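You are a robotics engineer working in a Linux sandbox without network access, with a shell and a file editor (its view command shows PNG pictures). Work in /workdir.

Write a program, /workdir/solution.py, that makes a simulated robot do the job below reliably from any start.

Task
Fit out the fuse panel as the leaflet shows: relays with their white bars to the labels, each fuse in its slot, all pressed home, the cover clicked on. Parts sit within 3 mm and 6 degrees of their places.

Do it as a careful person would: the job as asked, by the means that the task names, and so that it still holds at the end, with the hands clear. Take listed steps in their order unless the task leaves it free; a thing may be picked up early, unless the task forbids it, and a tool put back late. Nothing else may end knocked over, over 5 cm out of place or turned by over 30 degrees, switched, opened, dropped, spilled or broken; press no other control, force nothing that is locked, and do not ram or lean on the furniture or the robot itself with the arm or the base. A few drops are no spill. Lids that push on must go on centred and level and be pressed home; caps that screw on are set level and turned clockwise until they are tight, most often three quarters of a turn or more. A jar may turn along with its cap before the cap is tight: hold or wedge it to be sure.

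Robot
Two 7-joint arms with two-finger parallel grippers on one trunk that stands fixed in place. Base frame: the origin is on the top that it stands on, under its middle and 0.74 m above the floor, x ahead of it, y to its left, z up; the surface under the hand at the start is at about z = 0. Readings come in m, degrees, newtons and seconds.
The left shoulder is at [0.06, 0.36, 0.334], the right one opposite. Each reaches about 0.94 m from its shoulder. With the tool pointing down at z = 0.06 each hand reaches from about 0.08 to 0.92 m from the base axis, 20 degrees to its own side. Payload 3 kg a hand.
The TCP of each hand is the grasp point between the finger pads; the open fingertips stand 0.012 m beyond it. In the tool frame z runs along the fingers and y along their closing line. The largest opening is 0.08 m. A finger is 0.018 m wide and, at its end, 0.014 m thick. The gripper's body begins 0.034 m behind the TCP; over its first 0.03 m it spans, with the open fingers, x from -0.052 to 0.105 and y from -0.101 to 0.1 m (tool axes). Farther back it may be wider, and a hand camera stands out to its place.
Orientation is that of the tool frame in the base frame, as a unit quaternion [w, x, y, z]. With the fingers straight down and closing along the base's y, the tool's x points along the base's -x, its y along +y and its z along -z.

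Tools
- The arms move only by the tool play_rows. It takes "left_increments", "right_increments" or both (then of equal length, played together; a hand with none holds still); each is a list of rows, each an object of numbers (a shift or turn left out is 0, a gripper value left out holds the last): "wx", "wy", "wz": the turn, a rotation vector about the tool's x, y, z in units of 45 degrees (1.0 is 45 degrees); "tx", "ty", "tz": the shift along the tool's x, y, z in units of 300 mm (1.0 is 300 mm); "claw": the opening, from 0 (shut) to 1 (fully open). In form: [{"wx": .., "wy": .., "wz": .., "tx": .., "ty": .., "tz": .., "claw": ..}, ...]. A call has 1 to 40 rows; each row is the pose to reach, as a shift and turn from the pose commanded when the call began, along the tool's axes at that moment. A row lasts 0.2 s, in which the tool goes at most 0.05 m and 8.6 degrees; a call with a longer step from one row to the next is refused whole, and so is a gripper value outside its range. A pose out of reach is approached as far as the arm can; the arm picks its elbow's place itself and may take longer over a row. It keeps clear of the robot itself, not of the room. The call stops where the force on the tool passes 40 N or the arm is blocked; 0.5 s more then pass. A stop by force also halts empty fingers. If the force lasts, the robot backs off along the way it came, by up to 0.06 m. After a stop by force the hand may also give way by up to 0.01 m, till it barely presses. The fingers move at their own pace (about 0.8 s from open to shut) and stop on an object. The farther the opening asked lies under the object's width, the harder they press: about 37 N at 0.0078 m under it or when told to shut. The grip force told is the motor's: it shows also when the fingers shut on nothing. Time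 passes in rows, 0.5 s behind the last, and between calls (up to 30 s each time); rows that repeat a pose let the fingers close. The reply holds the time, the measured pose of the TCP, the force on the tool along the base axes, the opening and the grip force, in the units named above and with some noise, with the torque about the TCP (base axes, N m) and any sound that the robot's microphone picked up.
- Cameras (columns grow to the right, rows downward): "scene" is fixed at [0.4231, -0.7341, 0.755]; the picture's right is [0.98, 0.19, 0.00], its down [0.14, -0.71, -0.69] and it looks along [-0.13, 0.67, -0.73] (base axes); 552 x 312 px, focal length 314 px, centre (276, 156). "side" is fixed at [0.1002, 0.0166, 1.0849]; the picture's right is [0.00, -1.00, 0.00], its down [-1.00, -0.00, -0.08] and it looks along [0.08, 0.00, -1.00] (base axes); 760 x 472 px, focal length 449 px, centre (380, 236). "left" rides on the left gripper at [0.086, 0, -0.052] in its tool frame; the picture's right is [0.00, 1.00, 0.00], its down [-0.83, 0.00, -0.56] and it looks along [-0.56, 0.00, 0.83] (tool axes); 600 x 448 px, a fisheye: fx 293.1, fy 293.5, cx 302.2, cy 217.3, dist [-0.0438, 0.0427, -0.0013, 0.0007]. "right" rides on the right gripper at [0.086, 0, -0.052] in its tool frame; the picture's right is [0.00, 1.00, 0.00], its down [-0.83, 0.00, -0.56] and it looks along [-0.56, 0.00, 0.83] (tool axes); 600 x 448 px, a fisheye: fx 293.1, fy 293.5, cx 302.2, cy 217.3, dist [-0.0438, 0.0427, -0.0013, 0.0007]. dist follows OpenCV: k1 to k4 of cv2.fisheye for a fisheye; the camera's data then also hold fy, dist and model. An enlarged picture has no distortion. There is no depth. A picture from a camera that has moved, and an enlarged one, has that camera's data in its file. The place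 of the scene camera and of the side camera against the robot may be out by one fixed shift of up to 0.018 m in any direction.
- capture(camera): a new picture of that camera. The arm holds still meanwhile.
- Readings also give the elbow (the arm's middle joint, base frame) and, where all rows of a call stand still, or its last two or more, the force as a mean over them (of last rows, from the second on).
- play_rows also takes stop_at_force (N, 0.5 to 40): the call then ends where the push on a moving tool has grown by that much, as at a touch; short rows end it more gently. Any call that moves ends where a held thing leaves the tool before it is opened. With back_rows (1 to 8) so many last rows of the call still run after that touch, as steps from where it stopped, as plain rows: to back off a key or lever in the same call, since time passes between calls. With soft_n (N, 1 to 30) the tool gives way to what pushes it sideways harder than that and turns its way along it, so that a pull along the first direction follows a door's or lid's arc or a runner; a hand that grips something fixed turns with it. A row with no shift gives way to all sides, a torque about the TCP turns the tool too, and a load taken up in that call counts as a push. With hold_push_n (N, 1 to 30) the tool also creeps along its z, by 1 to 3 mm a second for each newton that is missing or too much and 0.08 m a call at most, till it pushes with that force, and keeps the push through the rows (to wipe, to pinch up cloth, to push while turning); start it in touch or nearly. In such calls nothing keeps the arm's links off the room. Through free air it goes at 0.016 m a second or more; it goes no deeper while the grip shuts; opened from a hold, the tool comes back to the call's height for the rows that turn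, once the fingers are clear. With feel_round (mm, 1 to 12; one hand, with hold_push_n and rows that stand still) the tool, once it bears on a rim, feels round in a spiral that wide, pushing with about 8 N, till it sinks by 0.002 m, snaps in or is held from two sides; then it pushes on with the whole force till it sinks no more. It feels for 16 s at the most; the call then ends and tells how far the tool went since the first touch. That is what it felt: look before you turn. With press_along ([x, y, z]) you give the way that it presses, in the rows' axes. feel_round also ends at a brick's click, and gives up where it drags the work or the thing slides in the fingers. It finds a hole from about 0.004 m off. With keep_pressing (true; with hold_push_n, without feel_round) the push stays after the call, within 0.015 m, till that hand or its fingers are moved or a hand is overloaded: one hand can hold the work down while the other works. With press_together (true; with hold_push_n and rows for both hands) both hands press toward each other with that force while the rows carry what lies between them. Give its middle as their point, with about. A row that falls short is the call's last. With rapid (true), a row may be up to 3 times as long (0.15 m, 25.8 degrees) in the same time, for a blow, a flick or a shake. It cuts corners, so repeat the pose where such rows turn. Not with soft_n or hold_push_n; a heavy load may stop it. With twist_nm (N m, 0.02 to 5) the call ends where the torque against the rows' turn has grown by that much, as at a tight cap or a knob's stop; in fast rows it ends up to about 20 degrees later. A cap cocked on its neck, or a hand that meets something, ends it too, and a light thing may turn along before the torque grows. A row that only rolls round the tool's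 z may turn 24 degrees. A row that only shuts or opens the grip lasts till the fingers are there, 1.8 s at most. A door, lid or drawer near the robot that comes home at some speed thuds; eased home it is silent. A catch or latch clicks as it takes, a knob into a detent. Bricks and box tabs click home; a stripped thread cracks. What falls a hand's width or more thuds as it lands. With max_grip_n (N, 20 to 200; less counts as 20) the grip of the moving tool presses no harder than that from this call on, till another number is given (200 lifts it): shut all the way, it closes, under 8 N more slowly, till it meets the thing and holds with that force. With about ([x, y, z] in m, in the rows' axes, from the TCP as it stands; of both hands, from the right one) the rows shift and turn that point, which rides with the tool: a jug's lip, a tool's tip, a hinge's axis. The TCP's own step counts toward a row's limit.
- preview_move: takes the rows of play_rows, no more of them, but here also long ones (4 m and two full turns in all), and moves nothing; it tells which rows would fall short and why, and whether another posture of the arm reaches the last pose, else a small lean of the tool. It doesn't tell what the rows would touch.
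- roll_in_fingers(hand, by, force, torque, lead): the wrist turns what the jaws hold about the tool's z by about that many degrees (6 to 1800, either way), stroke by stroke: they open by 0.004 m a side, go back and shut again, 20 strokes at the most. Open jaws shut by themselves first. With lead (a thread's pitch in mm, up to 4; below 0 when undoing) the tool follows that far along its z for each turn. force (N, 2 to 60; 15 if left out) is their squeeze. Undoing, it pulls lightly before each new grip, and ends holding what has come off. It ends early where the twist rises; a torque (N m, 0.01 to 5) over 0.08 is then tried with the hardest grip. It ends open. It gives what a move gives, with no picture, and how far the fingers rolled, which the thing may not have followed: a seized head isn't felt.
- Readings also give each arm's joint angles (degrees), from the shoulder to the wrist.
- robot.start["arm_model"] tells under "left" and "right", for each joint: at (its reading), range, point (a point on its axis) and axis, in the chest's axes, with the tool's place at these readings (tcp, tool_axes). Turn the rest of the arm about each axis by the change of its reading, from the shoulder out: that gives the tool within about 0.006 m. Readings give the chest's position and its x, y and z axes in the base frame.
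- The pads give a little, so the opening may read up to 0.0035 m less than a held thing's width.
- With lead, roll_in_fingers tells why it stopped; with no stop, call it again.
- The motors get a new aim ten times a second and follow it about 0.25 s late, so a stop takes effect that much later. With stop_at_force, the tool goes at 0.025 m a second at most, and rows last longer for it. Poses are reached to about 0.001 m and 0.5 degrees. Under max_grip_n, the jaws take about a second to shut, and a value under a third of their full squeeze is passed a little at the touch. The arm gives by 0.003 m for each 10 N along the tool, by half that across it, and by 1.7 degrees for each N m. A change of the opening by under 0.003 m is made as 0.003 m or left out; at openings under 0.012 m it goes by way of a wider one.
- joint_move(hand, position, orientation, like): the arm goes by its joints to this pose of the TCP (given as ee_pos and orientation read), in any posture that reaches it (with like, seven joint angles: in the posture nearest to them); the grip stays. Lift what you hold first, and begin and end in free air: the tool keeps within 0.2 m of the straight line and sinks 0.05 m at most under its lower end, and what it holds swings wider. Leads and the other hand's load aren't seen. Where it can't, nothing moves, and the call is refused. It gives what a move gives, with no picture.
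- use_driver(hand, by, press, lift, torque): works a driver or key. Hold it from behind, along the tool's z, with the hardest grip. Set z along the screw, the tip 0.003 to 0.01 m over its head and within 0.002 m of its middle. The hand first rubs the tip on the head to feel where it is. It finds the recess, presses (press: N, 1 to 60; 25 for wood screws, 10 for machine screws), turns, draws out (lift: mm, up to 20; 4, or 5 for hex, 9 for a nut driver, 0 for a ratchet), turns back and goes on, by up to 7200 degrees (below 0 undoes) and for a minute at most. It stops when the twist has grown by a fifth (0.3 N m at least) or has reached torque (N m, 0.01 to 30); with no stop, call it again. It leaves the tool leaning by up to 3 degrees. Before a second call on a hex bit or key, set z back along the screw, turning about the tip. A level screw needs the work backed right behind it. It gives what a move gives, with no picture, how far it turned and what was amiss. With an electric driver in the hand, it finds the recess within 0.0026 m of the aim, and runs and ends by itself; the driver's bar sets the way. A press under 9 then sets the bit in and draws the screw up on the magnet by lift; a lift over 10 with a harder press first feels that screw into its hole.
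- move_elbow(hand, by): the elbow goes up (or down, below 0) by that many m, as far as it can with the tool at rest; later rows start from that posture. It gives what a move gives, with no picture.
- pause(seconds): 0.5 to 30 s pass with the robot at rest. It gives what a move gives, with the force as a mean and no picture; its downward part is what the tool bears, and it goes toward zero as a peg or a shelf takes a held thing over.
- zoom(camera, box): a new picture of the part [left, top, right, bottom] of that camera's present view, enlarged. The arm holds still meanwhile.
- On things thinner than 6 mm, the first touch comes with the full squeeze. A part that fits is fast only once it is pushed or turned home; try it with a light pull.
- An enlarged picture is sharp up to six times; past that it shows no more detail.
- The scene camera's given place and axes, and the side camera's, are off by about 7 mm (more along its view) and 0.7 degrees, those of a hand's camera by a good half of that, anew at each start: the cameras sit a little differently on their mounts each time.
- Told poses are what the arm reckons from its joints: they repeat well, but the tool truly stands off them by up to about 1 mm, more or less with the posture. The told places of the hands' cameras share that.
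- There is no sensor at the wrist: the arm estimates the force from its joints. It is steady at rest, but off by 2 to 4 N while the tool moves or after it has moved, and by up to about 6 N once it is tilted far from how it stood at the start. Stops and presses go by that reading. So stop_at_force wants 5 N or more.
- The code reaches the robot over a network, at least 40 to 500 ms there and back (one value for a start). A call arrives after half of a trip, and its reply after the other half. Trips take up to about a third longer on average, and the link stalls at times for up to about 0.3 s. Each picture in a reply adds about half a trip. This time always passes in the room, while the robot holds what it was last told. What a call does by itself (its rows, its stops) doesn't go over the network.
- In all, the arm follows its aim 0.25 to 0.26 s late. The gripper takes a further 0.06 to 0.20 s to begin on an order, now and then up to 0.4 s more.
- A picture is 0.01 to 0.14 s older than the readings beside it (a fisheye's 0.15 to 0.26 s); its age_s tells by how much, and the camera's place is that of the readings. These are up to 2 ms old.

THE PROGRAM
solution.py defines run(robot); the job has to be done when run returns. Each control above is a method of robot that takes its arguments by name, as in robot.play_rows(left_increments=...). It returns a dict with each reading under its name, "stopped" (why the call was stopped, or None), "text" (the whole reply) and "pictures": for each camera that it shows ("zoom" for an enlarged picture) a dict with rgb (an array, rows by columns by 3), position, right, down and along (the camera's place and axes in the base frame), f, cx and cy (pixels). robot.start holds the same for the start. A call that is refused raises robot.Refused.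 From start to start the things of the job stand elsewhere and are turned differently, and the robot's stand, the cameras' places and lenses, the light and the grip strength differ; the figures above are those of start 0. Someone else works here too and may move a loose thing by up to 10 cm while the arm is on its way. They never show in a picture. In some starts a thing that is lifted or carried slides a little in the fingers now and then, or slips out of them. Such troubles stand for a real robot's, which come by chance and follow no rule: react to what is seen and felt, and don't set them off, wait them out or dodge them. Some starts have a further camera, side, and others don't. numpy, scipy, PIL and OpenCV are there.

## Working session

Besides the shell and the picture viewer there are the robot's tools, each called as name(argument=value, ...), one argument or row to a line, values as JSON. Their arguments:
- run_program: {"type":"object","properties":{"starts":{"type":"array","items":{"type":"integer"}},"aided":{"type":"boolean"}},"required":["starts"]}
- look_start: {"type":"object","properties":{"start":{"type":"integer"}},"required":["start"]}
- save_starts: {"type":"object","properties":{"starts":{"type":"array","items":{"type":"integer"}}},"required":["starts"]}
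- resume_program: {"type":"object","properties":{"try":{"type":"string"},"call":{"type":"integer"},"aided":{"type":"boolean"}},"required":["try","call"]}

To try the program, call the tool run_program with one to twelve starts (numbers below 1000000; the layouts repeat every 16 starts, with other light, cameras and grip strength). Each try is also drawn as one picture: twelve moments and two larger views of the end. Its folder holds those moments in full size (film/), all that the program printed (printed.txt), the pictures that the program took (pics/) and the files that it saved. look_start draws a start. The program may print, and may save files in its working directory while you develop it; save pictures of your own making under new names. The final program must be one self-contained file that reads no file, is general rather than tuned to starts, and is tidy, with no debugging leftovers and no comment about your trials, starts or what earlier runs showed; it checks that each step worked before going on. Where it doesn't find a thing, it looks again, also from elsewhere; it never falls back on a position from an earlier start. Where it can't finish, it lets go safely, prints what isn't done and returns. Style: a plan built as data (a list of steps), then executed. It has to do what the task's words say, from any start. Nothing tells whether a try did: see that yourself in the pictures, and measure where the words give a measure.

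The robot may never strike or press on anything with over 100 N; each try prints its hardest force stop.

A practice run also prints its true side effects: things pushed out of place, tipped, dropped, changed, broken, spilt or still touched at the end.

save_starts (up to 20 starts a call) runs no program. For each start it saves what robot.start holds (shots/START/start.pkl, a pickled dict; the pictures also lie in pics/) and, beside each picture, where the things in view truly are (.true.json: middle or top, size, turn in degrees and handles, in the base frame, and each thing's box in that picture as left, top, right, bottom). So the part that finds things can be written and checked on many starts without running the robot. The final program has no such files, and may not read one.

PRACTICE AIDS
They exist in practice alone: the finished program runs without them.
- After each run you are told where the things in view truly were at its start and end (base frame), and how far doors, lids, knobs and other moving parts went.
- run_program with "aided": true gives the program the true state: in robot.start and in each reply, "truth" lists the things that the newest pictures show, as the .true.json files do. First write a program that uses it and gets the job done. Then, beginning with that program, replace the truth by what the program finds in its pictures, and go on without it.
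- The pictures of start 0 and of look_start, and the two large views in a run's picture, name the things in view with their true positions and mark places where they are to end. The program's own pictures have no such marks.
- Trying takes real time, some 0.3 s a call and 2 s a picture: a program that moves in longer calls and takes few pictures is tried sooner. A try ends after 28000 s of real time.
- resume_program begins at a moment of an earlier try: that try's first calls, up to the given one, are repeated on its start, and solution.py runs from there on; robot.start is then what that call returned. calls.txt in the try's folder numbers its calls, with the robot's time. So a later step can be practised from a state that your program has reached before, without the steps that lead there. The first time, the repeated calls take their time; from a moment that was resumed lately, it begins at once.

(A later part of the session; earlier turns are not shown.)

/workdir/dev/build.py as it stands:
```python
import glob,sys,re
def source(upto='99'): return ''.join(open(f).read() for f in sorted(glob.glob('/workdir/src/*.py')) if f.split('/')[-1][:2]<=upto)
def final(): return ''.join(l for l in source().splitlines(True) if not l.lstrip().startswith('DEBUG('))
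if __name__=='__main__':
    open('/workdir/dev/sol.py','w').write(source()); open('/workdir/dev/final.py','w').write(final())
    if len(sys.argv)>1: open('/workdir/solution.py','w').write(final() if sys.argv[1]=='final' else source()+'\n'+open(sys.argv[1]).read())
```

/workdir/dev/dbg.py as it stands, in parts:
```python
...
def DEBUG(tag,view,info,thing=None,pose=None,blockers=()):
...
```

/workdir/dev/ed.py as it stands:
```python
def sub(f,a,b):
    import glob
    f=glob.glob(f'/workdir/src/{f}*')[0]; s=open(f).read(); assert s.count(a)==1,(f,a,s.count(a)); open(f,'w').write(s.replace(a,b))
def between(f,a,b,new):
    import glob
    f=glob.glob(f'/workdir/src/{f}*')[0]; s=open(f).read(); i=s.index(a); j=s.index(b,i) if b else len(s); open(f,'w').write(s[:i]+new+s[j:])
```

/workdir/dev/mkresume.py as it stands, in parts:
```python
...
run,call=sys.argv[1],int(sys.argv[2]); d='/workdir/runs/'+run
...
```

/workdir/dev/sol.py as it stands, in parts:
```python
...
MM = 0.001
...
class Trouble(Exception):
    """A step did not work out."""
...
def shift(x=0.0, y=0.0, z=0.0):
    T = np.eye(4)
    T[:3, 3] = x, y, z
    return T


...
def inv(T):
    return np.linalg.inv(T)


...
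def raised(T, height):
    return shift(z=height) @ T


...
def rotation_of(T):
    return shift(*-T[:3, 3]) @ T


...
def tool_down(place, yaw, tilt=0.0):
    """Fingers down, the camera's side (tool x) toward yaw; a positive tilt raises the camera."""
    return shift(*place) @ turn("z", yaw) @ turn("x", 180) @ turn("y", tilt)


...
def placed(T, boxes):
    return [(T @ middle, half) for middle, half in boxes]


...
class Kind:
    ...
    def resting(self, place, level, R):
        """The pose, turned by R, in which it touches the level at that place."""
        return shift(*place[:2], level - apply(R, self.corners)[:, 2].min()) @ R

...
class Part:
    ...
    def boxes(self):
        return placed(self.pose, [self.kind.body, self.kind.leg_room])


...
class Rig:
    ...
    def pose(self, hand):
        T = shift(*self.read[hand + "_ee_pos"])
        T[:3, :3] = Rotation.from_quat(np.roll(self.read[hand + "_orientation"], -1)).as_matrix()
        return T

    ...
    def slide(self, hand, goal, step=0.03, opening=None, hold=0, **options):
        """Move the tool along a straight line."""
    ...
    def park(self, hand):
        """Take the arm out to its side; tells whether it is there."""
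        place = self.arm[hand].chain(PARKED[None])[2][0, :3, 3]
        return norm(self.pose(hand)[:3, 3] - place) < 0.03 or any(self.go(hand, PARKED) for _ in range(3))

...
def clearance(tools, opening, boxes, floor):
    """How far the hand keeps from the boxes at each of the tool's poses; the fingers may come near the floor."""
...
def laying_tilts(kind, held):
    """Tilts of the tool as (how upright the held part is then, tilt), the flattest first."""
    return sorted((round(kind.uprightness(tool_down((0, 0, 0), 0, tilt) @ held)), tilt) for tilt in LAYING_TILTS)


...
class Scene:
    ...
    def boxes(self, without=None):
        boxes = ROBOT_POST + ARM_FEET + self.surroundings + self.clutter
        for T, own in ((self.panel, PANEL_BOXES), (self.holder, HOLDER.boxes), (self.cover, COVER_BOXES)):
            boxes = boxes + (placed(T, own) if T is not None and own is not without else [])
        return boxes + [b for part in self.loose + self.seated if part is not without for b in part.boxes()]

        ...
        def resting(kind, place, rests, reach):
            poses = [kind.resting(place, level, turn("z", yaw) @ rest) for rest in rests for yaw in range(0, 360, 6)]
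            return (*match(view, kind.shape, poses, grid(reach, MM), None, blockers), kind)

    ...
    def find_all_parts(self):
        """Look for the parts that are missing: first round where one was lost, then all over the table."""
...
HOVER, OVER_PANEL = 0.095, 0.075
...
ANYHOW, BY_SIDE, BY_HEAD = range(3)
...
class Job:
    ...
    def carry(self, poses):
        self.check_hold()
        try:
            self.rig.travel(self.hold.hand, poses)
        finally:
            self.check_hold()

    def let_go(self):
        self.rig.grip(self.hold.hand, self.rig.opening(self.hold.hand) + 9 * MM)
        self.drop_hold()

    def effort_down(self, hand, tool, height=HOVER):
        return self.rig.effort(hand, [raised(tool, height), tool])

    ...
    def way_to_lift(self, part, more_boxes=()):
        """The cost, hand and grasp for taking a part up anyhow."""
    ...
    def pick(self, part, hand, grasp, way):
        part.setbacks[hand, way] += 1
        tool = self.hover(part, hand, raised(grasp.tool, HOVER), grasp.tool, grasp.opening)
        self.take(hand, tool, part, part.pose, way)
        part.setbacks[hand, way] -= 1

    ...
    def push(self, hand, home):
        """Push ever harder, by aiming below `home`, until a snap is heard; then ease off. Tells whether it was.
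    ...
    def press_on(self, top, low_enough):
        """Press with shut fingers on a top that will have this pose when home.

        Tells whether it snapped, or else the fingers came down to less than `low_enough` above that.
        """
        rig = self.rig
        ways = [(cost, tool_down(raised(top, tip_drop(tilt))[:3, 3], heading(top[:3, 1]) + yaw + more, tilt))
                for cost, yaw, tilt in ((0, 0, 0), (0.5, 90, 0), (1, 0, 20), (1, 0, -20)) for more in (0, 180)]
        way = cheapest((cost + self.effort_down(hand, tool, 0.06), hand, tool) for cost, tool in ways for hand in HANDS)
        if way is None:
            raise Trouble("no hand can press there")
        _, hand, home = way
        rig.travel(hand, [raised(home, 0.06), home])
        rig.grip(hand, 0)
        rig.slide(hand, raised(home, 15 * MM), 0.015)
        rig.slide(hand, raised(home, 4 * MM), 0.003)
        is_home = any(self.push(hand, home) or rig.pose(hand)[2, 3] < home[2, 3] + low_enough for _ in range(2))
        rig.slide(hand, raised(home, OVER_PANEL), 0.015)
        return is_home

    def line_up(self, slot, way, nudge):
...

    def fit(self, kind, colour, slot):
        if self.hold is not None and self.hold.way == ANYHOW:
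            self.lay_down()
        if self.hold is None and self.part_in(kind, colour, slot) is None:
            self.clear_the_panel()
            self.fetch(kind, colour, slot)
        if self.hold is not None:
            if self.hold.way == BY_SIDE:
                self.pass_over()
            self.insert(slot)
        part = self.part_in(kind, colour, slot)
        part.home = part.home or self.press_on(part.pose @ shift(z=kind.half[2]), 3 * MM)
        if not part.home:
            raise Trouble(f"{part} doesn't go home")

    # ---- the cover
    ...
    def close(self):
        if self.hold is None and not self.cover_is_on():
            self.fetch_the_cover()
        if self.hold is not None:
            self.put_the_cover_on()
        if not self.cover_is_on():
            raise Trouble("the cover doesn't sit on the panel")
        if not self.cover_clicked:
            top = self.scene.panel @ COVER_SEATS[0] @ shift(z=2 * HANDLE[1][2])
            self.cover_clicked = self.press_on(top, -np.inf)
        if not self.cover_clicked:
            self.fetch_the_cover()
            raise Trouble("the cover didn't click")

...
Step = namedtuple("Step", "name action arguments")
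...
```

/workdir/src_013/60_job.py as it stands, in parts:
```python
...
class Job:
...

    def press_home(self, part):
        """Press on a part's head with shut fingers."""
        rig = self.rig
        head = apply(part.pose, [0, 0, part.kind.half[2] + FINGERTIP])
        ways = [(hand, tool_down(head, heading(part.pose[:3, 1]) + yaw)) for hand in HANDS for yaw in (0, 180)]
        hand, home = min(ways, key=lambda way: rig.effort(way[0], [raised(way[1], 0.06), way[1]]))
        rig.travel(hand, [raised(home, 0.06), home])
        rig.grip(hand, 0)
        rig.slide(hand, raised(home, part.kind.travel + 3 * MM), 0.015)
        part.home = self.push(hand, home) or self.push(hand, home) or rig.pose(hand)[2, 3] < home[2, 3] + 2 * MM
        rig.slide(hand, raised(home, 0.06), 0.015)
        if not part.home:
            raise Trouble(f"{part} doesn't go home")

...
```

```bash
cat /tmp/bash_jobs.1000/5097afb3fc11/std*
```

```text
217 grey same wood True clutter same new [(0.53, [-0.01, -0.8])] gone []
218 grey same wood False clutter same new [] gone []
219 grey ([[0.35, -0.49], [0.31, -0.27]], [[0.35, -0.49], [0.31, -0.27], [0.57, 0.41]]) wood True clutter same new [] gone []
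220 grey ([[0.14, -0.55], [0.31, -0.36]], [[0.15, -0.56], [0.31, -0.36]]) wood True clutter same new [] gone []
221 grey ([[0.31, -0.45], [0.31, -0.17], [0.57, 0.51]], [[0.31, -0.45], [0.31, -0.17], [0.57, 0.5], [0.24, -0.8]]) wood True clutter same new [(0.45, [-0.02, -0.79])] gone []
222 grey ([[0.41, -0.48], [0.31, -0.17], [0.56, 0.5]], [[0.41, -0.48], [0.31, -0.18], [0.56, 0.5]]) wood True clutter same new [(0.53, [-0.01, -0.8])] gone []
223 grey ([[0.22, -0.53], [0.31, -0.17]], [[0.22, -0.53], [0.31, -0.17], [0.57, 0.5]]) wood True clutter same new [(0.48, [-0.02, -0.8])] gone []
224 grey same wood True clutter ([[0.25, -0.74], [0.28, 0.7]], [[0.24, -0.75], [0.28, 0.7]]) new [] gone []
225 grey ([[0.24, -0.31], [0.31, -0.07], [0.3, 0.78]], [[0.24, -0.32], [0.31, -0.07], [0.3, 0.78]]) wood True clutter ([[0.25, -0.74], [0.28, 0.67], [0.31, 0.78]], [[0.25, -0.74], [0.28, 0.66], [0.31, 0.78]]) new [] gone [(0.2, [0.12, -0.4])]
226 grey ([[0.29, -0.56], [0.31, -0.17]], [[0.29, -0.56], [0.31, -0.17], [0.57, 0.5]]) wood True clutter same new [(0.53, [-0.01, -0.8])] gone []
227 grey same wood True clutter same new [] gone []
228 grey same wood True clutter same new [(0.49, [-0.02, -0.8])] gone []
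234 grey same wood False clutter same new [] gone []
236 grey ([[0.14, -0.56], [0.31, -0.37], [0.56, 0.29]], [[0.14, -0.56], [0.31, -0.38], [0.56, 0.29]]) wood True clutter same new [] gone []
237 grey ([[0.31, -0.45], [0.32, -0.17], [0.56, 0.5]], [[0.31, -0.45], [0.32, -0.17], [0.57, 0.5]]) wood True clutter ([[0.27, 0.54], [0.3, 0.67]], [[0.27, 0.54], [0.31, 0.66]]) new [(0.49, [-0.02, -0.8])] gone []
238 grey same wood True clutter same new [] gone []
239 grey ([[0.21, -0.53], [0.3, -0.17]], [[0.21, -0.54], [0.3, -0.17], [0.56, 0.5]]) wood True clutter same new [(0.53, [-0.01, -0.8])] gone []
241 grey ([[0.24, -0.31], [0.31, -0.07], [0.3, 0.78]], [[0.24, -0.32], [0.31, -0.07], [0.3, 0.78]]) wood True clutter ([[0.25, -0.74], [0.28, 0.67], [0.31, 0.78]], [[0.25, -0.74], [0.28, 0.66], [0.31, 0.78]]) new [] gone []
244 grey ([[0.34, -0.53], [0.3, -0.17], [0.56, 0.51]], [[0.34, -0.53], [0.3, -0.17], [0.56, 0.5]]) wood True clutter same new [(0.53, [-0.01, -0.8])] gone []
247 grey ([[0.3, -0.49], [0.31, -0.17]], [[0.3, -0.5], [0.31, -0.18], [0.55, 0.5]]) wood True clutter same new [(0.52, [-0.01, -0.8])] gone []
250 grey same wood False clutter same new [] gone []
252 grey same wood True clutter same new [] gone []
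266 grey ([[0.2, -0.61], [0.26, -0.27], [0.57, 0.39], [0.57, 0.61]], [[0.2, -0.61], [0.26, -0.27], [0.57, 0.39], [0.57, 0.6]]) wood True clutter same new [] gone []
282 grey same wood True clutter same new [] gone []
```

```bash
cd /workdir/dev; cat mkresume.py; (OMP_NUM_THREADS=1 nohup python3 fake.py "range(16)" > /tmp/fake_all.txt 2>&1 &) ; python3 mkresume.py 037_start266 683; tail -5 ../solution.py | cut -c1-200; sed -n 680,686p ../runs/037_start266/calls.txt | cut -c1-120; grep -c refused ../runs/037_start266/log.txt
```

```text
"""python3 mkresume.py RUN CALL : solution.py that goes on from the snapshot at that call"""
import sys,pickle,base64,zlib,os,numpy as np
run,call=sys.argv[1],int(sys.argv[2]); d='/workdir/runs/'+run
C,SN=pickle.load(open(d+'/calls.pkl','rb')); sn=[s for s in SN if s['call']==call][-1]
L=pickle.load(open(d+'/log.pkl','rb')); lens={l['hand']:l['data'] for l in L if l['tag']=='overview'}
st=pickle.load(open('/workdir/shots/%d/start.pkl'%(int(run.split('start')[-1])%16),'rb'))
step=sum(1 for s in SN if s['call']<=call and ':' not in s['info'])-1
blob=base64.b64encode(zlib.compress(pickle.dumps((sn,lens,st['arm_model'],st['chest position'],step)))).decode()
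open('/tmp/e_resume.py','w').write(open('/workdir/dev/dbg.py').read()+'''
import base64 as _b, zlib as _z
_sn,_lens,_am,_chest,_step=_pickle.loads(_z.decompress(_b.b64decode(%r)))
_init=Job.__init__
def _resumed(self,robot):
    robot.start.update({**_sn['read'],'arm_model':_am,'chest position':_chest,'pictures':{h:{**l,'rgb':np.zeros((448,600,3),np.uint8)} for h,l in _lens.items()}})
    _init(self,robot); sc=self.scene; self.rig.aim=dict(_sn['aim']); self.rig.camera_fix=_sn['fix']; self.rig.unreached=_sn['unreached']
    for k in('panel','holder','cover','surroundings','clutter','lost_at'): setattr(sc,k,_sn[k])
    def P(p):
        x=Part({'fuse':FUSE,'relay':RELAY}[p[0]],p[2],p[1]); x.setbacks=Counter(p[3]); x.home=p[4]; return x
    sc.loose=[P(p) for p in _sn['loose']]; sc.seated=[P(p) for p in _sn['seated']]
    if _sn['hold']: h=_sn['hold']; self.take_hold(Hold(h[0],h[1] and P(h[1]),h[2],h[3]))
Job.__init__=_resumed
PLAN=PLAN[_step:]
'''%blob)
os.system('cd /workdir && python3 dev/build.py /tmp/e_resume.py'); print('step',step,sn['info'])
step 9 fit the orange fuse: the orange fuse is not in the left hand
        x=Part({'fuse':FUSE,'relay':RELAY}[p[0]],p[2],p[1]); x.setbacks=Counter(p[3]); x.home=p[4]; return x
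    sc.loose=[P(p) for p in _sn['loose']]; sc.seated=[P(p) for p in _sn['seated']]
    if _sn['hold']: h=_sn['hold']; self.take_hold(Hold(h[0],h[1] and P(h[1]),h[2],h[3]))
Job.__init__=_resumed
PLAN=PLAN[_step:]
680 1229.4 s joint_move
681 1230.9 s joint_move
682 1236.8 s joint_move
683 1238.2 s joint_move
684 1238.4 s capture
685 1243.3 s joint_move
686 1243.3 s zoom
51
```

```bash
cd /workdir/dev; python3 - <<'E'
s=open('mkresume.py').read()
s=s.replace("blob=base64","old=int(run[:3])<=37; step-=old\nif old:\n    import sol as S; sn['surroundings']=S.placed(S.shift(*sn['panel'][:2,3]),S.ROOM_ROUND_PANEL)+sn['surroundings'][3:]\nblob=base64")
open('mkresume.py','w').write(s)
E
python3 mkresume.py 037_start266 683
```

```text
step 8 fit the orange fuse: the orange fuse is not in the left hand
```

resume_program(
  try="037_start266",
  call=683,
  aided=true,
)

```text
start 266: the program ran to its end; ended at 2290 s after 491 calls; force stops 1, the hardest at 40 N; side effects: none; picture: runs/038_start266/film.png
truly, at the start (base frame, m): blue fuse middle [0.105, -0.169, 0.004], turned 81.0 degrees; green fuse middle [0.347, 0.116, 0.004], turned -177.0 degrees; yellow fuse middle [0.182, -0.187, 0.004], turned 128.0 degrees; red fuse middle [0.092, 0.102, 0.004], turned -156.0 degrees; orange fuse middle [0.525, 0.091, 0.004], turned 114.0 degrees; yellow fuse middle [0.43, -0.171, 0.004], turned -34.0 degrees; blue fuse middle [0.141, -0.107, 0.004], turned -57.0 degrees; green fuse middle [0.451, -0.328, 0.004], turned 5.0 degrees; grey relay middle [0.08, -0.226, 0.014], turned -41.0 degrees; grey relay middle [0.449, 0.0, 0.014], turned 107.0 degrees; brown relay middle [0.399, 0.013, 0.014], turned -96.0 degrees; clear fuse panel cover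 middle [0.203, -0.605, 0.03], turned -58.0 degrees; fuse panel leaflet middle [0.605, -0.194, 0.133], turned -96.0 degrees; wooden fuse holder middle [0.285, -0.02, 0.009], turned -90.0 degrees
truly, at the end (base frame, m): blue fuse middle [0.238, -0.328, 0.038], turned 90.0 degrees; green fuse middle [0.238, -0.35, 0.042], turned 90.0 degrees; yellow fuse middle [0.226, 0.032, 0.022], turned 125.0 degrees; red fuse middle [0.238, -0.258, 0.038], turned -90.0 degrees; orange fuse middle [0.238, -0.281, 0.038], turned 90.0 degrees; yellow fuse middle [0.238, -0.235, 0.038], turned 90.0 degrees; blue fuse middle [0.238, -0.19, 0.038], turned -90.0 degrees; green fuse middle [0.238, -0.213, 0.039], turned 90.0 degrees; grey relay middle [0.291, -0.21, 0.042], turned -90.0 degrees; grey relay middle [0.291, -0.27, 0.043], turned -90.0 degrees; brown relay middle [0.291, -0.33, 0.042], turned -90.0 degrees; clear fuse panel cover middle [0.26, -0.27, 0.055], turned 90.0 degrees; new paper filter middle [0.235, 0.7, 0.028], turned -90.0 degrees; yellow foam sleeve middle [0.225, 0.805, 0.026], turned -90.0 degrees
fit the orange fuse: the yellow fuse isn't where it was
fit the orange fuse: the yellow fuse isn't seen where it was left
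fit the orange fuse: the orange fuse is not in the right hand
fit the yellow fuse: the yellow fuse is not in the right hand
fit the yellow fuse: the yellow fuse is not in the left hand
fit the green fuse: the green fuse isn't where it was
fit the green fuse: the green fuse is not in the left hand
The panel is fitted out and closed.
real 3080
```

```bash
cd /workdir; cat /tmp/fake_all.txt | cut -c1-260; head -75 runs/038_start266/log.txt | cut -c1-190
```

```text
0 brorR0.6 grerL0.7 grerR1.1 grefR0.6 blufR0.4 yelfR0.4 orafR0.3 RredfR0.5 redfR0.6 RyelfL0.5 yelfR0.6 RgrefL1.5 grefL0.7 blufL0.9 coveL0.8@0 | calls 406 jm 133 short 0 34s
1 RDRAyL1.5(5cm,vs4.9) RgrerL0.2 RyelfL0.9 RDRAbR0.6(2cm,vs4.7) RDRAgR0.3(2cm,vs99.0) RblufR0.2 RbrorL2.4 brorR0.6 grerR0.3 grerR0.4 grefR0.6 blufR0.3 yelfR0.4 RDRAoR2.3(9cm,vs7.0) orafR0.4 redfL0.8 RyelfR0.2 yelfR0.6 grefL0.7 blufR0.6 coveR4.1@45 | calls 464 
2 RorafL2.2 brorR0.8 grerR0.3 RgrerL0.3 grerR0.8 grefR2.1 blufR0.4 yelfR0.3 orafR0.4 redfR0.3 RyelfL1.1 yelfR0.7 RgrefL1.0 grefR0.8 blufR1.3 coveR0.3@15 | calls 445 jm 167 short 0 37s
3 brorR0.7 grerR0.3 grerR0.6 grefR0.8 blufR0.9 yelfR0.3 orafR0.3 redfR0.3 yelfR0.3 grefR0.5 blufR1.0 coveR0.7@30 | calls 388 jm 144 short 0 26s
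4 RDRAgL2.0(14cm,vs3.8) brorR0.4 grerR0.3 grerL1.9 grefR0.7 blufR1.1 RyelfL1.5 yelfR0.5 orafR0.4 RredfR1.7 redfR0.4 RyelfL2.5 yelfR0.5 RDRAgL0.4(5cm,vs5.3) grefR0.3 RblufR0.4 blufR0.2 coveR0.3@15 | calls 448 jm 159 short 0 88s
5 RDRArR0.6(2cm,vs99.0) RredfR0.2 brorR2.6 grerL0.8 RgrerL0.9 grerR0.7 grefR0.3 RblufL0.8 blufR0.8 yelfR0.3 RorafR0.2 orafR0.6 redfR0.3 yelfL0.9 RDRAgR1.5(9cm,vs3.9) grefR0.3 RblufL1.6 blufR0.6 coveL0.5@0 | calls 462 jm 161 short 0 97s
6 RbrorL1.6 brorR0.9 grerR0.3 RgrerL1.4 grerR0.7 RDRAgR0.7(5cm,vs4.9) grefR1.1 blufR0.5 yelfR0.9 orafR0.3 RredfR0.2 redfR0.6 RyelfL1.0 yelfR0.4 RgrefL0.5 grefR0.7 RDRAbL0.9(5cm,vs3.9) RblufL0.2 blufR0.4 coveR0.6@30 | calls 493 jm 182 short 0 95s
7 RblufL2.2 SHORT:left:clear_the_panel>free:[60, -1, -18, 157, -1, 24, 117] RDRAbR2.1(5cm,vs3.6) brorR1.4 RgrerL2.0 grerR0.5 RgrerL2.0 grerR0.5 grefR0.4 blufR0.4 yelfR0.2 orafR0.5 redfR0.8 RDRAyR0.7(2cm,vs7.1) yelfR0.5 RgrefL0.4 grefR0.4 blufR0.8 coveR0.7@30 |
8 brorR0.5 grerR0.4 grerR0.8 RgrefR2.6 grefR0.3 blufL0.7 yelfR1.8 RorafL0.6 orafR1.0 RredfL1.3 redfR0.7 RyelfL2.7 yelfR0.7 RgrefL1.8 grefR0.8 RblufL1.9 blufR0.9 coveL0.7@15 | calls 434 jm 132 short 0 46s
9 RDRAbR0.6(2cm,vs3.5) RgrefR0.2 brorR1.3 grerR0.3 grerL1.4 grefR0.6 blufR0.3 yelfR0.8 RorafR1.2 orafR0.6 redfR0.9 yelfR1.2 RgrefL0.3 grefR0.8 blufR0.5 coveR0.4@15 | calls 429 jm 152 short 0 65s
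10 RbrorL1.4 brorR1.0 grerR0.4 RblufL0.2 RDRAgL3.6(5cm,vs5.9) RgrerL1.4 grerR0.8 grefR2.2 PINCH[-1.  0. -0.] blufR1.3 PINCH[-1.  0. -0.] RyelfL0.8 yelfR1.2 PINCH[-1.  0. -0.] orafR1.3 PINCH[-1.  0.  0.] redfR1.7 yelfR0.3 RgrefR0.2 grefR0.6 blufR0.9 coveR1.4@45
11 RblufL4.2 brorR1.1 grerR0.5 grerR0.4 grefR0.9 blufR0.6 yelfR0.3 orafR0.3 redfR0.8 yelfR0.3 RgrefL1.2 grefR0.7 RblufL1.8 blufR0.5 coveR0.7@30 | calls 438 jm 165 short 0 58s
12 RgrefL4.2 coveR0.9@30 RDRAyR6.1(14cm,vs99.0) RbrorR0.2 brorL2.2 grerR1.0 grerR0.4 grefL1.3 blufL1.1 RyelfL1.0 yelfL1.5 orafR1.9 redfR0.9 RyelfR2.1 yelfR0.9 grefR0.4 blufL1.4 coveR2.6@45 | calls 441 jm 138 short 0 112s
13 RgrefR2.4 brorR2.6 grerL3.1 RDRAgL3.3(9cm,vs6.1) RgrerL2.5 grerR0.6 grefR0.3 blufR0.3 RDRAyR1.7(14cm,vs6.5) yelfR0.4 orafR0.7 RredfL1.8 redfR0.5 RyelfL2.7 yelfR0.6 grefR1.6 blufR1.3 coveR0.6@30 | calls 457 jm 167 short 0 91s
14 brorR0.6 RDRAgR1.7(14cm,vs3.5) grerR0.3 RgrerL0.8 grerR0.4 RgrefL0.4 grefR0.6 blufR0.3 yelfR0.5 RorafL0.2 orafR0.8 redfR0.4 yelfR1.6 grefL1.0 blufR0.5 coveR0.3@15 | calls 433 jm 158 short 0 61s
15 RDRArL2.5(14cm,vs7.4) RDRAgL0.3(2cm,vs99.0) RbrorL1.2 brorR0.8 grerR0.6 grerR0.6 grefR0.9 RblufL0.4 blufR0.8 yelfR1.1 orafR0.3 redfR1.6 RyelfL1.0 yelfR0.7 RgrefR0.3 grefR0.6 RblufL0.2 blufR0.8 coveR1.3@45 | calls 485 jm 185 short 0 112s
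1238.2 c0 step fit the orange fuse
1238.2 c2 #0 identify (((0.4, f), (0.37, f), (0.45, f), (0.43, f), (0.33, f), (0.24, f)), (0.33, -0.185, 0.014), 125, 174, None)
1257.0 c6 #1 identify (((0.41, f), (0.66, f), (0.85, f)), (0.318, -0.264, 0.011), 62, 99, None)
1261.4 c8 #2 identify (((0.76, f), (0.34, f), (0, f)), (0.317, -0.272, 0.004), 21, 156, None)
1273.9 c14 #3 identify (((0.57, f), (0.46, f), (0.59, f), (0.72, f), (0.72, f), (0.54, f)), (0.288, -0.279, 0.034), 39, 141, None)
1295.6 c18 #4 identify (((0.28, f), (0.42, f), (0.55, f), (0.71, f), (0.58, f), (0.53, f)), (0.288, -0.268, 0.038), 20, 155, None)
1295.6 c19 #5 identify (((0.81, f)), (0.449, -0.326, 0.005), 137, 169, green)
1320.6 c29 #6 overview left
1320.6 c29 #7 overview left
1320.6 c29 #8 overview right
1320.6 c29 #9 overview right
1320.6 c30 #10 holder (0.9522, [0.19 -1.05 -1.35 -0.06 -0.05 0.24])
1320.6 c31 #11 identify (((0.79, f)), (0.289, -0.281, 0.037), 32, 183, None)
1348.5 c33 #12 identify (((0.59, f), (0.46, f), (0.58, f), (0.43, f), (0.44, f), (0.47, f)), (0.305, -0.272, 0.038), 52, 116, None)
1348.5 c34 #13 identify (((0.33, f), (0.34, f), (0.39, f), (0.35, f), (0.4, f), (0.29, f)), (0.208, -0.292, 0.037), 70, 70, None)
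1348.5 c35 #14 identify (((0.51, f), (0.66, f), (0.6, f), (0.71, f), (0.71, f), (0.72, f)), (0.286, -0.333, 0.034), 33, 157, None)
1381.3 c39 #15 identify (((0.52, f), (0.46, f), (0.48, f), (0.59, f), (0.71, f), (0.65, f)), (0.291, -0.331, 0.049), 40, 127, None)
1381.3 c40 #16 identify (((0.43, f), (0.34, f), (0.41, f), (0.64, f), (0.67, f), (0.3, f)), (0.282, -0.27, 0.043), 40, 108, None)
1407.5 c44 #17 identify (((0.59, f), (0.57, f), (0.54, f), (0.77, f), (0.5, f), (0.55, f)), (0.288, -0.269, 0.034), 33, 130, None)
1417.1 c46 #18 identify (((0.95, f)), (0.355, -0.182, 0.005), 108, 108, yellow)
1417.1 c47 #19 identify (((0.54, f), (0.43, f), (0.51, f), (0.4, f), (0.38, f), (0.41, f)), (0.288, -0.332, 0.037), 19, 169, None)
1428.6 c49 #20 identify (((0.48, f), (0.6, f), (0.78, f)), (0.278, -0.33, 0.043), 51, 99, None)
1440.0 c54 #21 identify (((0.62, f), (0.45, f), (0.59, f), (0.55, f), (0.62, f), (0.41, f)), (0.3, -0.332, 0.041), 23, 155, None)
1440.0 c55 #22 identify (((0.48, f), (0.31, f), (0.56, f), (0.38, f), (0.75, f), (0.24, f)), (0.289, -0.27, 0.039), 42, 157, None)
1464.7 c59 #23 identify (((0.66, f), (0.34, f), (0.66, f), (0.77, f), (0.77, f), (0.49, f)), (0.296, -0.27, 0.037), 52, 155, None)
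1464.7 c60 #24 identify (((0.34, f), (0.55, f), (0.55, f), (0.39, f), (0.39, f), (0.41, f)), (0.238, -0.327, 0.044), 134, 134, blue)
1482.9 c62 #25 identify (((0.36, f), (0.46, f), (0.42, f), (0.27, f), (0.6, f), (0.53, f)), (0.236, -0.327, 0.046), 88, 98, blue)
1482.9 c63 #26 identify (((0.32, f), (0.32, f), (0.32, f), (0.22, f), (0.25, f), (0.19, f)), (0.233, -0.266, 0.038), 138, 138, None)
1507.2 c67 #27 identify (((0.36, f), (0.23, f), (0.36, f), (0.31, f), (0.31, f), (0.22, f)), (0.226, -0.266, 0.037), 157, 157, None)
1507.2 c68 #28 identify (((0.44, f), (0.32, f), (0.44, f), (0.43, f), (0.39, f), (0.44, f)), (0.203, -0.204, 0.065), 122, 122, None)
1527.9 c70 #29 identify (((0.95, f)), (0.411, 0.022, 0.004), 108, 108, orange)
1527.9 c70 restage (the yellow fuse, left, 0.7247, 0.4104)
1540.5 c74 #30 hover (0.2506, [1.36 0.00 -2.16 0.01 0.25 0.03])
1540.5 c74 trouble fit the orange fuse: the yellow fuse isn't where it was
1540.5 c74 restage (the DRA yellow fuse, left, 0.9239, [0.06 -0.06 0.00], 6.319, 0)
1573.6 c77 #31 hover (0.8832, [1.85 -0.01 0.18 0.23 0.20 0.26])
1579.1 c80 felt ([-1.90 0.60 0.10], 0.0002755, 0.004792)
1580.6 c81 drag ([-2.10 1.00 3.90], 0.0001755)
1584.2 c82   play_rows stopped in row 15 (left hand): the force on the tool passed its limit at 40 N (the readings are from after the stop); the commanded pose is now the measured one
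1584.2 c82 drag ([-1.70 0.50 -0.10], [0.04 -0.04 0.00])
1586.2 c84 #32 identify (((0.11, f), (0.08, f)), (0.403, -0.241, 0.004), 183, 183, yellow)
1586.2 c84 trouble fit the orange fuse: the yellow fuse isn't seen where it was left
1595.8 c89 #33 identify (((0.73, f), (0.42, f), (0.79, f)), (0.391, -0.219, 0.005), 135, 135, yellow)
1595.8 c89 restage (the orange fuse, right, 0.7517, 0.6067)
1610.9 c92 #34 hover (0.9269, [-0.95 0.16 -0.44 -0.39 0.14 -0.12])
1617.0 c95 picked (right, 0.0283)
1624.1 c98   play_rows stopped in row 4 (right hand): the held thing left the tool; the commanded pose is now the measured one
1627.9 c100 trouble fit the orange fuse: the orange fuse is not in the right hand
1627.9 c102 #35 identify (((0.93, f)), (0.304, -0.012, 0.022), 183, 183, orange)
1627.9 c102 direct (the orange fuse, right, 1.131, 0.6103)
1635.8 c105 #36 hover (0.8908, [-0.56 -0.16 0.24 0.22 -0.09 -0.07])
1641.1 c108 picked (right, 0.028)
1649.2 c112 #37 in_hand ((0.8592), [-0.40 1.12 0.46 0.35 0.02 -0.29])
1659.2 c118 #38 taker ((0.9303), [-0.13 -1.32 -1.83 -0.06 -0.85 0.05])
1663.2 c120 took (0.0078, [-2.60 1.80 -1.40], [1.90 2.20 1.80])
1679.0 c129 #39 in_hand ((0.7975, 0.781), [4.27 -0.01 -1.92 -0.06 -1.31 0.05])
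1679.0 c130 #40 panel (0.9658, [-0.19 -0.20 0.28 -0.24 0.09 0.13])
1685.6 c133 entry ([-0.10 -0.24], 0.001187, [-2.20 1.80 7.70], None)
1686.8 c135 #41 in_hand ((0.896), [-1.17 0.22 0.76 -0.41 0.41 -0.03])
1686.8 c136 #42 panel (0.964, [0.01 -0.44 0.39 -0.23 0.11 0.10])
1692.8 c139 entry ([0.15 -0.23], 0.003314, [-3.00 2.10 4.80], None)
1695.3 c141 wedge (0.003, [-3.90 1.30 4.90], -0.0005135)
1700.4 c146 #43 in_slot (0.9, [-1.08 -0.20 6.29 0.20 0.23 -0.13])
1709.0 c151   play_rows heard: snap
1709.0 c151 push ([-0.40 -2.40 17.40], 0.0012, 1, None)
1711.8 c153 step fit the red fuse
1711.8 c153 direct (the red fuse, right, 1.814, 0.027)
1723.3 c160 #44 hover (0.6663, [0.72 0.04 -1.82 -0.05 0.10 -0.05])
1729.3 c163 picked (right, 0.0283)
1731.2 c164 refused joint_move was refused: it found no way there; nothing moved
1733.9 c166 refused joint_move was refused: it found no way there; nothing moved
1735.5 c167   posture (right, (-38, 49, 89, 157, 72, -11, -150), (-39.2, 47.8, 88.6, 159.5, 58.7, -10.2, -137.6))
1738.8 c171 #45 in_hand ((0.824), [-0.68 1.42 1.74 -0.37 -0.25 -0.10])
1745.5 c173   posture (left, (77, -56, -51, 130, -118, 58, -4), (58.1, -39.9, -44.1, 127.6, -110.1, 40.5, 4))
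1752.4 c177 #46 taker ((0.8922), [0.53 -1.44 -0.56 1.12 0.12 0.32])
```

```bash
cd /workdir/dev; python3 - <<'E'
from ed import *
sub('60','''        """Press with shut fingers on a top that will have this pose when home.

        Tells whether it snapped, or else the fingers came down to less than `low_enough` above that.
        """
        rig = self.rig
''','''        """Press with shut fingers on a top that will have this pose when home, till they are `low_enough` above it.

        Tells whether it snapped, and how far above that pose the fingers came to rest.
        """
        rig, snaps = self.rig, self.rig.snaps
''')
sub('60','''        is_home = any(self.push(hand, home) or rig.pose(hand)[2, 3] < home[2, 3] + low_enough for _ in range(2))
        rig.slide(hand, raised(home, OVER_PANEL), 0.015)
        return is_home
''','''        if not self.push(hand, home) and rig.pose(hand)[2, 3] > home[2, 3] + low_enough:
            self.push(hand, home)
        height = rig.pose(hand)[2, 3] - home[2, 3]
        DEBUG("pressed", None, (height, rig.snaps - snaps))
        rig.slide(hand, raised(home, OVER_PANEL), 0.015)
        return rig.snaps > snaps, height
''')
sub('60','''        part.home = part.home or self.press_on(part.pose @ shift(z=kind.half[2]), 3 * MM)
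        if not part.home:
            raise Trouble(f"{part} doesn't go home")
''','''        if not part.home:
            self.press_home(part)
''')
sub('60','''    def fit(self, kind, colour, slot):''','''    def press_home(self, part):
        """Press on a part that stands in its slot; fingers that sink past its top find the slot empty."""
        snapped, height = self.press_on(part.pose @ shift(z=part.kind.half[2]), 3 * MM)
        if height < -4.5 * MM:
            self.scene.seated.remove(part)
            self.scene.lost_at = part.pose
            raise Trouble(f"{part} has come out of its slot")
        part.home = snapped or height < 3 * MM
        if not part.home:
            raise Trouble(f"{part} doesn't go home")

    def fit(self, kind, colour, slot):''')
sub('60','self.cover_clicked = self.press_on(top, -np.inf)','self.cover_clicked, _ = self.press_on(top, -np.inf)')
E
grep -h -B1 -A0 " step " ../runs/03[278]_start*/log.txt | grep push | sed 's/.*\], //' | awk -F, '{printf "%.1f/%s ", $1*1000,$2}' | fold -w 200; echo; cat > e_back.py <<'E'
exec(open('/workdir/dev/dbg.py').read()) if False else None
E
cat dbg.py > e_back.py; cat >> e_back.py <<'E'
def _hide(job):
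    sc=job.scene; sc.find_all_parts()
    part=min((p for p in sc.loose if p.colour=='brown'),key=job.lifting_cost) if job.hold is None else job.hold.part
    if job.hold is None:
        _,hand,grasp=job.way_to_lift(part); job.pick(part,hand,grasp,ANYHOW)
    hand,part,held,_=job.hold
    x=sc.panel[0,3]-0.315
    for y in (-0.17,0.17,-0.15,0.15):
        for yaw in range(0,360,30):
            for _,tilt in laying_tilts(part.kind,held)[:4]:
                R=tool_down((0,0,0),yaw,tilt)@rotation_of(held); tool=raised(part.kind.resting(np.array([x,y,0]),0,R)@inv(held),1*MM)
                if clearance(tool[None],0.04,sc.boxes(),0)[0]>4*MM and job.effort_down(hand,tool)<2.5:
                    job.carry([raised(tool,HOVER),tool]); job.rig.slide(hand,tool,0.005,stop_at_force=7); job.let_go(); job.rig.slide(hand,raised(tool,HOVER)); job.rig.park(hand)
                    print('hidden at',x,y); sc.lost_at=shift(0.27,-0.2,0.1); return
    print('no way')
PLAN=PLAN[:2]+[Step('hide',_hide,())]+PLAN[2:3]
E
cd ..; python3 dev/build.py dev/e_back.py; cd dev; python3 lint.py
```

```text
1.2/ 1 1.2/ 1 1.3/ 1 1.3/ 1 1.1/ 1 1.4/ 1 1.1/ 1 1.1/ 1 1.1/ 1 1.7/ 1 1.1/ 1 1.4/ 1 1.3/ 1 1.1/ 1 1.1/ 1 1.1/ 1 1.0/ 1 1.4/ 1 1.2/ 1 1.2/ 1 
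unused def run
unused def __str__
write-only set() 2225 lines
```

run_program(
  starts=[3,0],
  aided=true,
)

```text
start 3: the program ran to its end; ended at 533 s after 195 calls; force stops 0; side effects: none; picture: runs/039_start3/film.png
truly, at the start (base frame, m): blue fuse middle [0.191, -0.047, 0.004], turned -92.0 degrees; green fuse middle [0.44, -0.263, 0.004], turned 15.0 degrees; yellow fuse middle [0.486, -0.047, 0.004], turned -7.0 degrees; red fuse middle [0.307, 0.138, 0.004], turned -100.0 degrees; orange fuse middle [0.5, 0.031, 0.004], turned -179.0 degrees; yellow fuse middle [0.518, -0.156, 0.004], turned -168.0 degrees; blue fuse middle [0.199, -0.139, 0.004], turned 152.0 degrees; green fuse middle [0.452, -0.152, 0.004], turned -160.0 degrees; grey relay middle [0.135, 0.101, 0.014], turned 39.0 degrees; grey relay middle [0.489, 0.103, 0.014], turned 85.0 degrees; brown relay middle [0.44, -0.207, 0.014], turned 162.0 degrees; clear fuse panel cover middle [0.35, -0.561, 0.03], turned 118.0 degrees; fuse panel leaflet middle [0.658, -0.268, 0.133], turned -89.0 degrees; dirty paper filter middle [0.415, 0.41, 0.028], turned -90.0 degrees; green scrap tray middle [0.32, 0.275, 0.018], turned -90.0 degrees; wooden fuse holder middle [0.335, -0.02, 0.009], turned -90.0 degrees
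truly, at the end (base frame, m): blue fuse middle [0.191, -0.047, 0.004], turned -92.0 degrees; green fuse middle [0.44, -0.263, 0.004], turned 15.0 degrees; yellow fuse middle [0.486, -0.047, 0.004], turned -7.0 degrees; red fuse middle [0.307, 0.138, 0.004], turned -100.0 degrees; orange fuse middle [0.5, 0.031, 0.004], turned -179.0 degrees; yellow fuse middle [0.518, -0.156, 0.004], turned -168.0 degrees; blue fuse middle [0.199, -0.139, 0.004], turned 152.0 degrees; green fuse middle [0.452, -0.152, 0.004], turned -160.0 degrees; grey relay middle [0.135, 0.101, 0.014], turned 39.0 degrees; grey relay middle [0.489, 0.103, 0.014], turned 85.0 degrees; brown relay middle [0.341, -0.33, 0.042], turned -90.0 degrees; clear fuse panel cover middle [0.35, -0.561, 0.03], turned 118.0 degrees; fuse panel leaflet middle [0.658, -0.268, 0.133], turned -89.0 degrees; wooden fuse holder middle [0.335, -0.02, 0.009], turned -90.0 degrees
hidden at -0.005489375617426628 -0.17
fit the brown relay: the brown relay is not in the left hand
The panel is fitted out and closed.
real 822

start 0: the program ran to its end; ended at 840 s after 264 calls; force stops 0; side effects: none; picture: runs/039_start0/film.png
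truly, at the start (base frame, m): blue fuse middle [0.168, -0.083, 0.004], turned 174.0 degrees; green fuse middle [0.199, 0.115, 0.004], turned 119.0 degrees; yellow fuse middle [0.499, 0.202, 0.004], turned -14.0 degrees; red fuse middle [0.158, 0.213, 0.004], turned -62.0 degrees; orange fuse middle [0.458, -0.006, 0.004], turned 40.0 degrees; yellow fuse middle [0.451, 0.263, 0.004], turned -114.0 degrees; blue fuse middle [0.495, 0.139, 0.004], turned 134.0 degrees; green fuse middle [0.4, 0.056, 0.004], turned 0.0 degrees; grey relay middle [0.285, 0.352, 0.014], turned -101.0 degrees; grey relay middle [0.208, -0.145, 0.014], turned 11.0 degrees; brown relay middle [0.212, 0.049, 0.014], turned -169.0 degrees; clear fuse panel cover middle [0.287, -0.35, 0.03], turned 120.0 degrees; fuse panel leaflet middle [0.646, 0.052, 0.133], turned -94.0 degrees; wooden fuse holder middle [0.335, 0.18, 0.009], turned -90.0 degrees; green scrap tray middle [0.32, 0.475, 0.018], turned -90.0 degrees
truly, at the end (base frame, m): blue fuse middle [0.168, -0.083, 0.004], turned 174.0 degrees; green fuse middle [0.199, 0.115, 0.004], turned 119.0 degrees; yellow fuse middle [0.499, 0.202, 0.004], turned -14.0 degrees; red fuse middle [0.158, 0.213, 0.004], turned -62.0 degrees; orange fuse middle [0.458, -0.006, 0.004], turned 40.0 degrees; yellow fuse middle [0.451, 0.263, 0.004], turned -114.0 degrees; blue fuse middle [0.495, 0.139, 0.004], turned 134.0 degrees; green fuse middle [0.4, 0.056, 0.004], turned 0.0 degrees; grey relay middle [0.285, 0.352, 0.014], turned -101.0 degrees; grey relay middle [0.208, -0.145, 0.014], turned 11.0 degrees; brown relay middle [0.341, -0.13, 0.042], turned -90.0 degrees; clear fuse panel cover middle [0.287, -0.35, 0.03], turned 120.0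 degrees; wooden fuse holder middle [0.335, 0.18, 0.009], turned -90.0 degrees; fuse panel leaflet middle [0.646, 0.052, 0.133], turned -94.0 degrees; blue-band camshaft middle [0.276, -0.858, 0.031], turned -90.0 degrees; red-band camshaft middle [0.204, -0.858, 0.031], turned -90.0 degrees
hidden at -0.0052736270183718625 0.17
fit the brown relay: not found: brown relay
fit the brown relay: no way for the right arm
fit the brown relay: no way for the right arm
The panel is fitted out and closed.
real 1255
```

```bash
cd /workdir; awk '/step fit the brown/{p=1} p' runs/039_start0/log.txt | cut -c1-200 | head -70
```

```text
 220.5 c88 step fit the brown relay
 224.1 c91 #19 identify (((0.22, r), (0.39, r), (0.47, r), (0.38, r), (0.36, r), (0.27, r)), (0.282, -0.18, 0.024), 114, 114, brown)
 224.1 c92 #20 identify (((0.25, r), (0.22, r)), (0.257, -0.183, 0.014), 95, 142, brown)
 256.2 c98 #21 identify (((0.13, r), (0.17, r)), (0.282, -0.247, 0.024), 78, 203, grey)
 274.7 c103 #22 identify (((0.82, r)), (0.285, -0.248, 0.014), 53, 185, None)
 274.7 c104 #23 identify (((0.77, r), (0.78, r)), (0.269, -0.154, 0.014), 19, 170, None)
 282.1 c106 #24 identify (((0.42, r), (0.48, r), (0.31, r), (0.36, r), (0.32, r), (0.09, r)), (0.263, -0.157, 0.013), 169, 245, grey)
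 316.9 c119 #25 overview left
 316.9 c119 #26 overview left
 316.9 c119 #27 overview left
 316.9 c119 #28 overview right
 316.9 c119 #29 overview right
 322.6 c121 #30 holder (0.9878, [2.04 2.47 -0.69 0.02 -0.01 -0.07])
 354.9 c123 #31 identify (((0.29, r), (0.35, r), (0.47, r), (0.54, r), (0.42, r), (0.23, r)), (0.308, -0.178, 0.021), 72, 155, None)
 354.9 c124 #32 identify (((0.05, r), (0.14, r)), (0.242, -0.24, 0.024), 133, 133, brown)
 375.4 c127 #33 identify (((0.05, r), (0.07, r)), (0.251, -0.242, 0.014), 216, 266, brown)
 375.4 c128 #34 identify (((0.19, r), (0.36, r), (0.38, r), (0.39, r), (0.28, r), (0.58, r)), (0.265, -0.162, 0.017), 92, 192, grey)
 375.4 c129 #35 identify (((0.05, r), (0.16, r)), (0.283, -0.247, 0.024), 78, 203, grey)
 405.8 c133 #36 identify (((0.78, r)), (0.284, -0.248, 0.014), 36, 155, None)
 405.8 c134 #37 identify (((0.79, r)), (0.284, -0.157, 0.014), 29, 185, None)
 410.4 c136 #38 identify (((0.67, r), (0, r), (0, r), (0.37, r), (0.21, r), (0.65, r)), (0.288, -0.157, 0.014), 57, 282, None)
 410.4 c137 #39 identify (((0.19, r), (0.28, r)), (0.336, -0.129, 0.047), 244, 244, grey)
 410.4 c138 #40 identify (((0.28, r), (0.36, r), (0.36, r), (0.43, r), (0.42, r), (0.33, r)), (0.253, -0.107, 0.077), 133, 133, grey)
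 410.4 c139 #41 identify (((0.31, r), (0.27, r), (0.37, r), (0.35, r), (0.32, r), (0.35, r)), (0.258, -0.057, 0.057), 207, 207, grey)
 459.7 c141 #42 identify (((0.37, r), (0.4, r), (0.44, r), (0.28, r), (0.36, r), (0.35, r)), (0.418, 0.614, 0.014), 229, 229, brown)
 459.7 c142 #43 identify (((0.27, r), (0.38, r), (0.38, r), (0.32, r), (0.31, r), (0.28, r)), (0.258, -0.036, 0.057), 207, 207, grey)
 459.7 c142 trouble fit the brown relay: not found: brown relay
 459.7 c144 #44 identify (((0.32, r), (0.42, r), (0.7, r)), (0.262, -0.153, 0.014), 50, 146, grey)
 502.4 c146 #45 identify (((0.28, r), (0.43, r), (0.77, r)), (0.263, -0.153, 0.014), 40, 183, None)
 502.4 c147 #46 identify (((0.85, r)), (0.203, -0.144, 0.014), 206, 206, grey)
 502.4 c148 #47 identify (((0.41, r), (0.45, r), (0.42, r), (0.37, r), (0.36, r), (0.37, r)), (0.267, -0.137, 0.057), 152, 152, None)
 502.4 c149 #48 identify (((0.43, r), (0.43, r), (0.47, r), (0.33, r), (0.34, r), (0.36, r)), (0.267, -0.113, 0.057), 152, 152, None)
 547.7 c155 #49 identify (((0.15, r), (0.17, r)), (0.334, -0.071, 0.047), 237, 237, grey)
 578.5 c163 #50 identify (((0.76, r), (0.6, r), (0.76, r)), (-0.008, 0.171, 0.014), 270, 270, brown)
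 589.1 c166 #51 identify (((0.47, r), (0.48, r), (0.47, r), (0.37, r), (0.34, r), (0.37, r)), (0.258, -0.012, 0.047), 144, 144, None)
 625.3 c178 #52 overview left
 625.3 c178 #53 overview left
 625.3 c178 #54 overview right
 625.3 c178 #55 overview right
 631.0 c180 #56 holder (0.9893, [2.00 -1.77 -0.54 0.01 -0.00 -0.04])
 631.0 c181 #57 identify (((0.77, r), (0.66, r), (0.85, r)), (0.285, 0.357, 0.014), 290, 290, grey)
 631.0 c181 direct (the brown relay, right, 1.014, 0.1388)
 699.1 c185   preview_move right hand would fall short: row 1 (row 1: the arm would meet the robot's body; short by 0.007 m and 0.0 degrees; another posture of the arm reaches the last pose)
 700.4 c187   preview_move right hand would fall short: row 1 (row 1: the arm would meet the robot's body; short by 0.007 m and 0.0 degrees; another posture of the arm reaches the last pose)
 700.4 c187 refused joint_move was refused: it found no way there; nothing moved
 700.4 c188 refused joint_move was refused: it found no way there; nothing moved
 700.4 c188 refused joint_move was refused: it found no way there; nothing moved
 703.0 c189 refused joint_move was refused: it found no way there; nothing moved
 703.0 c189 trouble fit the brown relay: no way for the right arm
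 703.0 c189 restage (the brown relay, right, 1.396, 0.3878)
 703.0 c189 refused joint_move was refused: it found no way there; nothing moved
 703.0 c190 refused joint_move was refused: it found no way there; nothing moved
 703.0 c190 refused joint_move was refused: it found no way there; nothing moved
 703.0 c190 refused joint_move was refused: it found no way there; nothing moved
 703.0 c190 refused joint_move was refused: it found no way there; nothing moved
 703.0 c191 refused joint_move was refused: it found no way there; nothing moved
 703.0 c191 refused joint_move was refused: it found no way there; nothing moved
 703.0 c191 refused joint_move was refused: it found no way there; nothing moved
 703.0 c191 trouble fit the brown relay: no way for the right arm
 703.0 c191 restage (the brown relay, right, 2.608, 0.4804)
 703.0 c191 refused joint_move was refused: it found no way there; nothing moved
 703.0 c192 refused joint_move was refused: it found no way there; nothing moved
 734.3 c193 refused joint_move was refused: it found no way there; nothing moved
 734.3 c193 refused joint_move was refused: it found no way there; nothing moved
 749.0 c201 #58 hover (0.9285, [1.09 -0.09 0.63 0.53 -0.06 -0.18])
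 755.6 c204 picked (right, 0.0273)
 772.5 c213 #59 identify (((0.91, r)), (0.347, 0.179, 0.032), 206, 206, brown)
 772.5 c213 direct (the brown relay, right, 0.657, 0.1103)
 780.8 c217 #60 hover (0.8807, [0.44 -0.31 -1.32 0.42 0.03 0.13])
 786.9 c220 picked (right, 0.0276)
```

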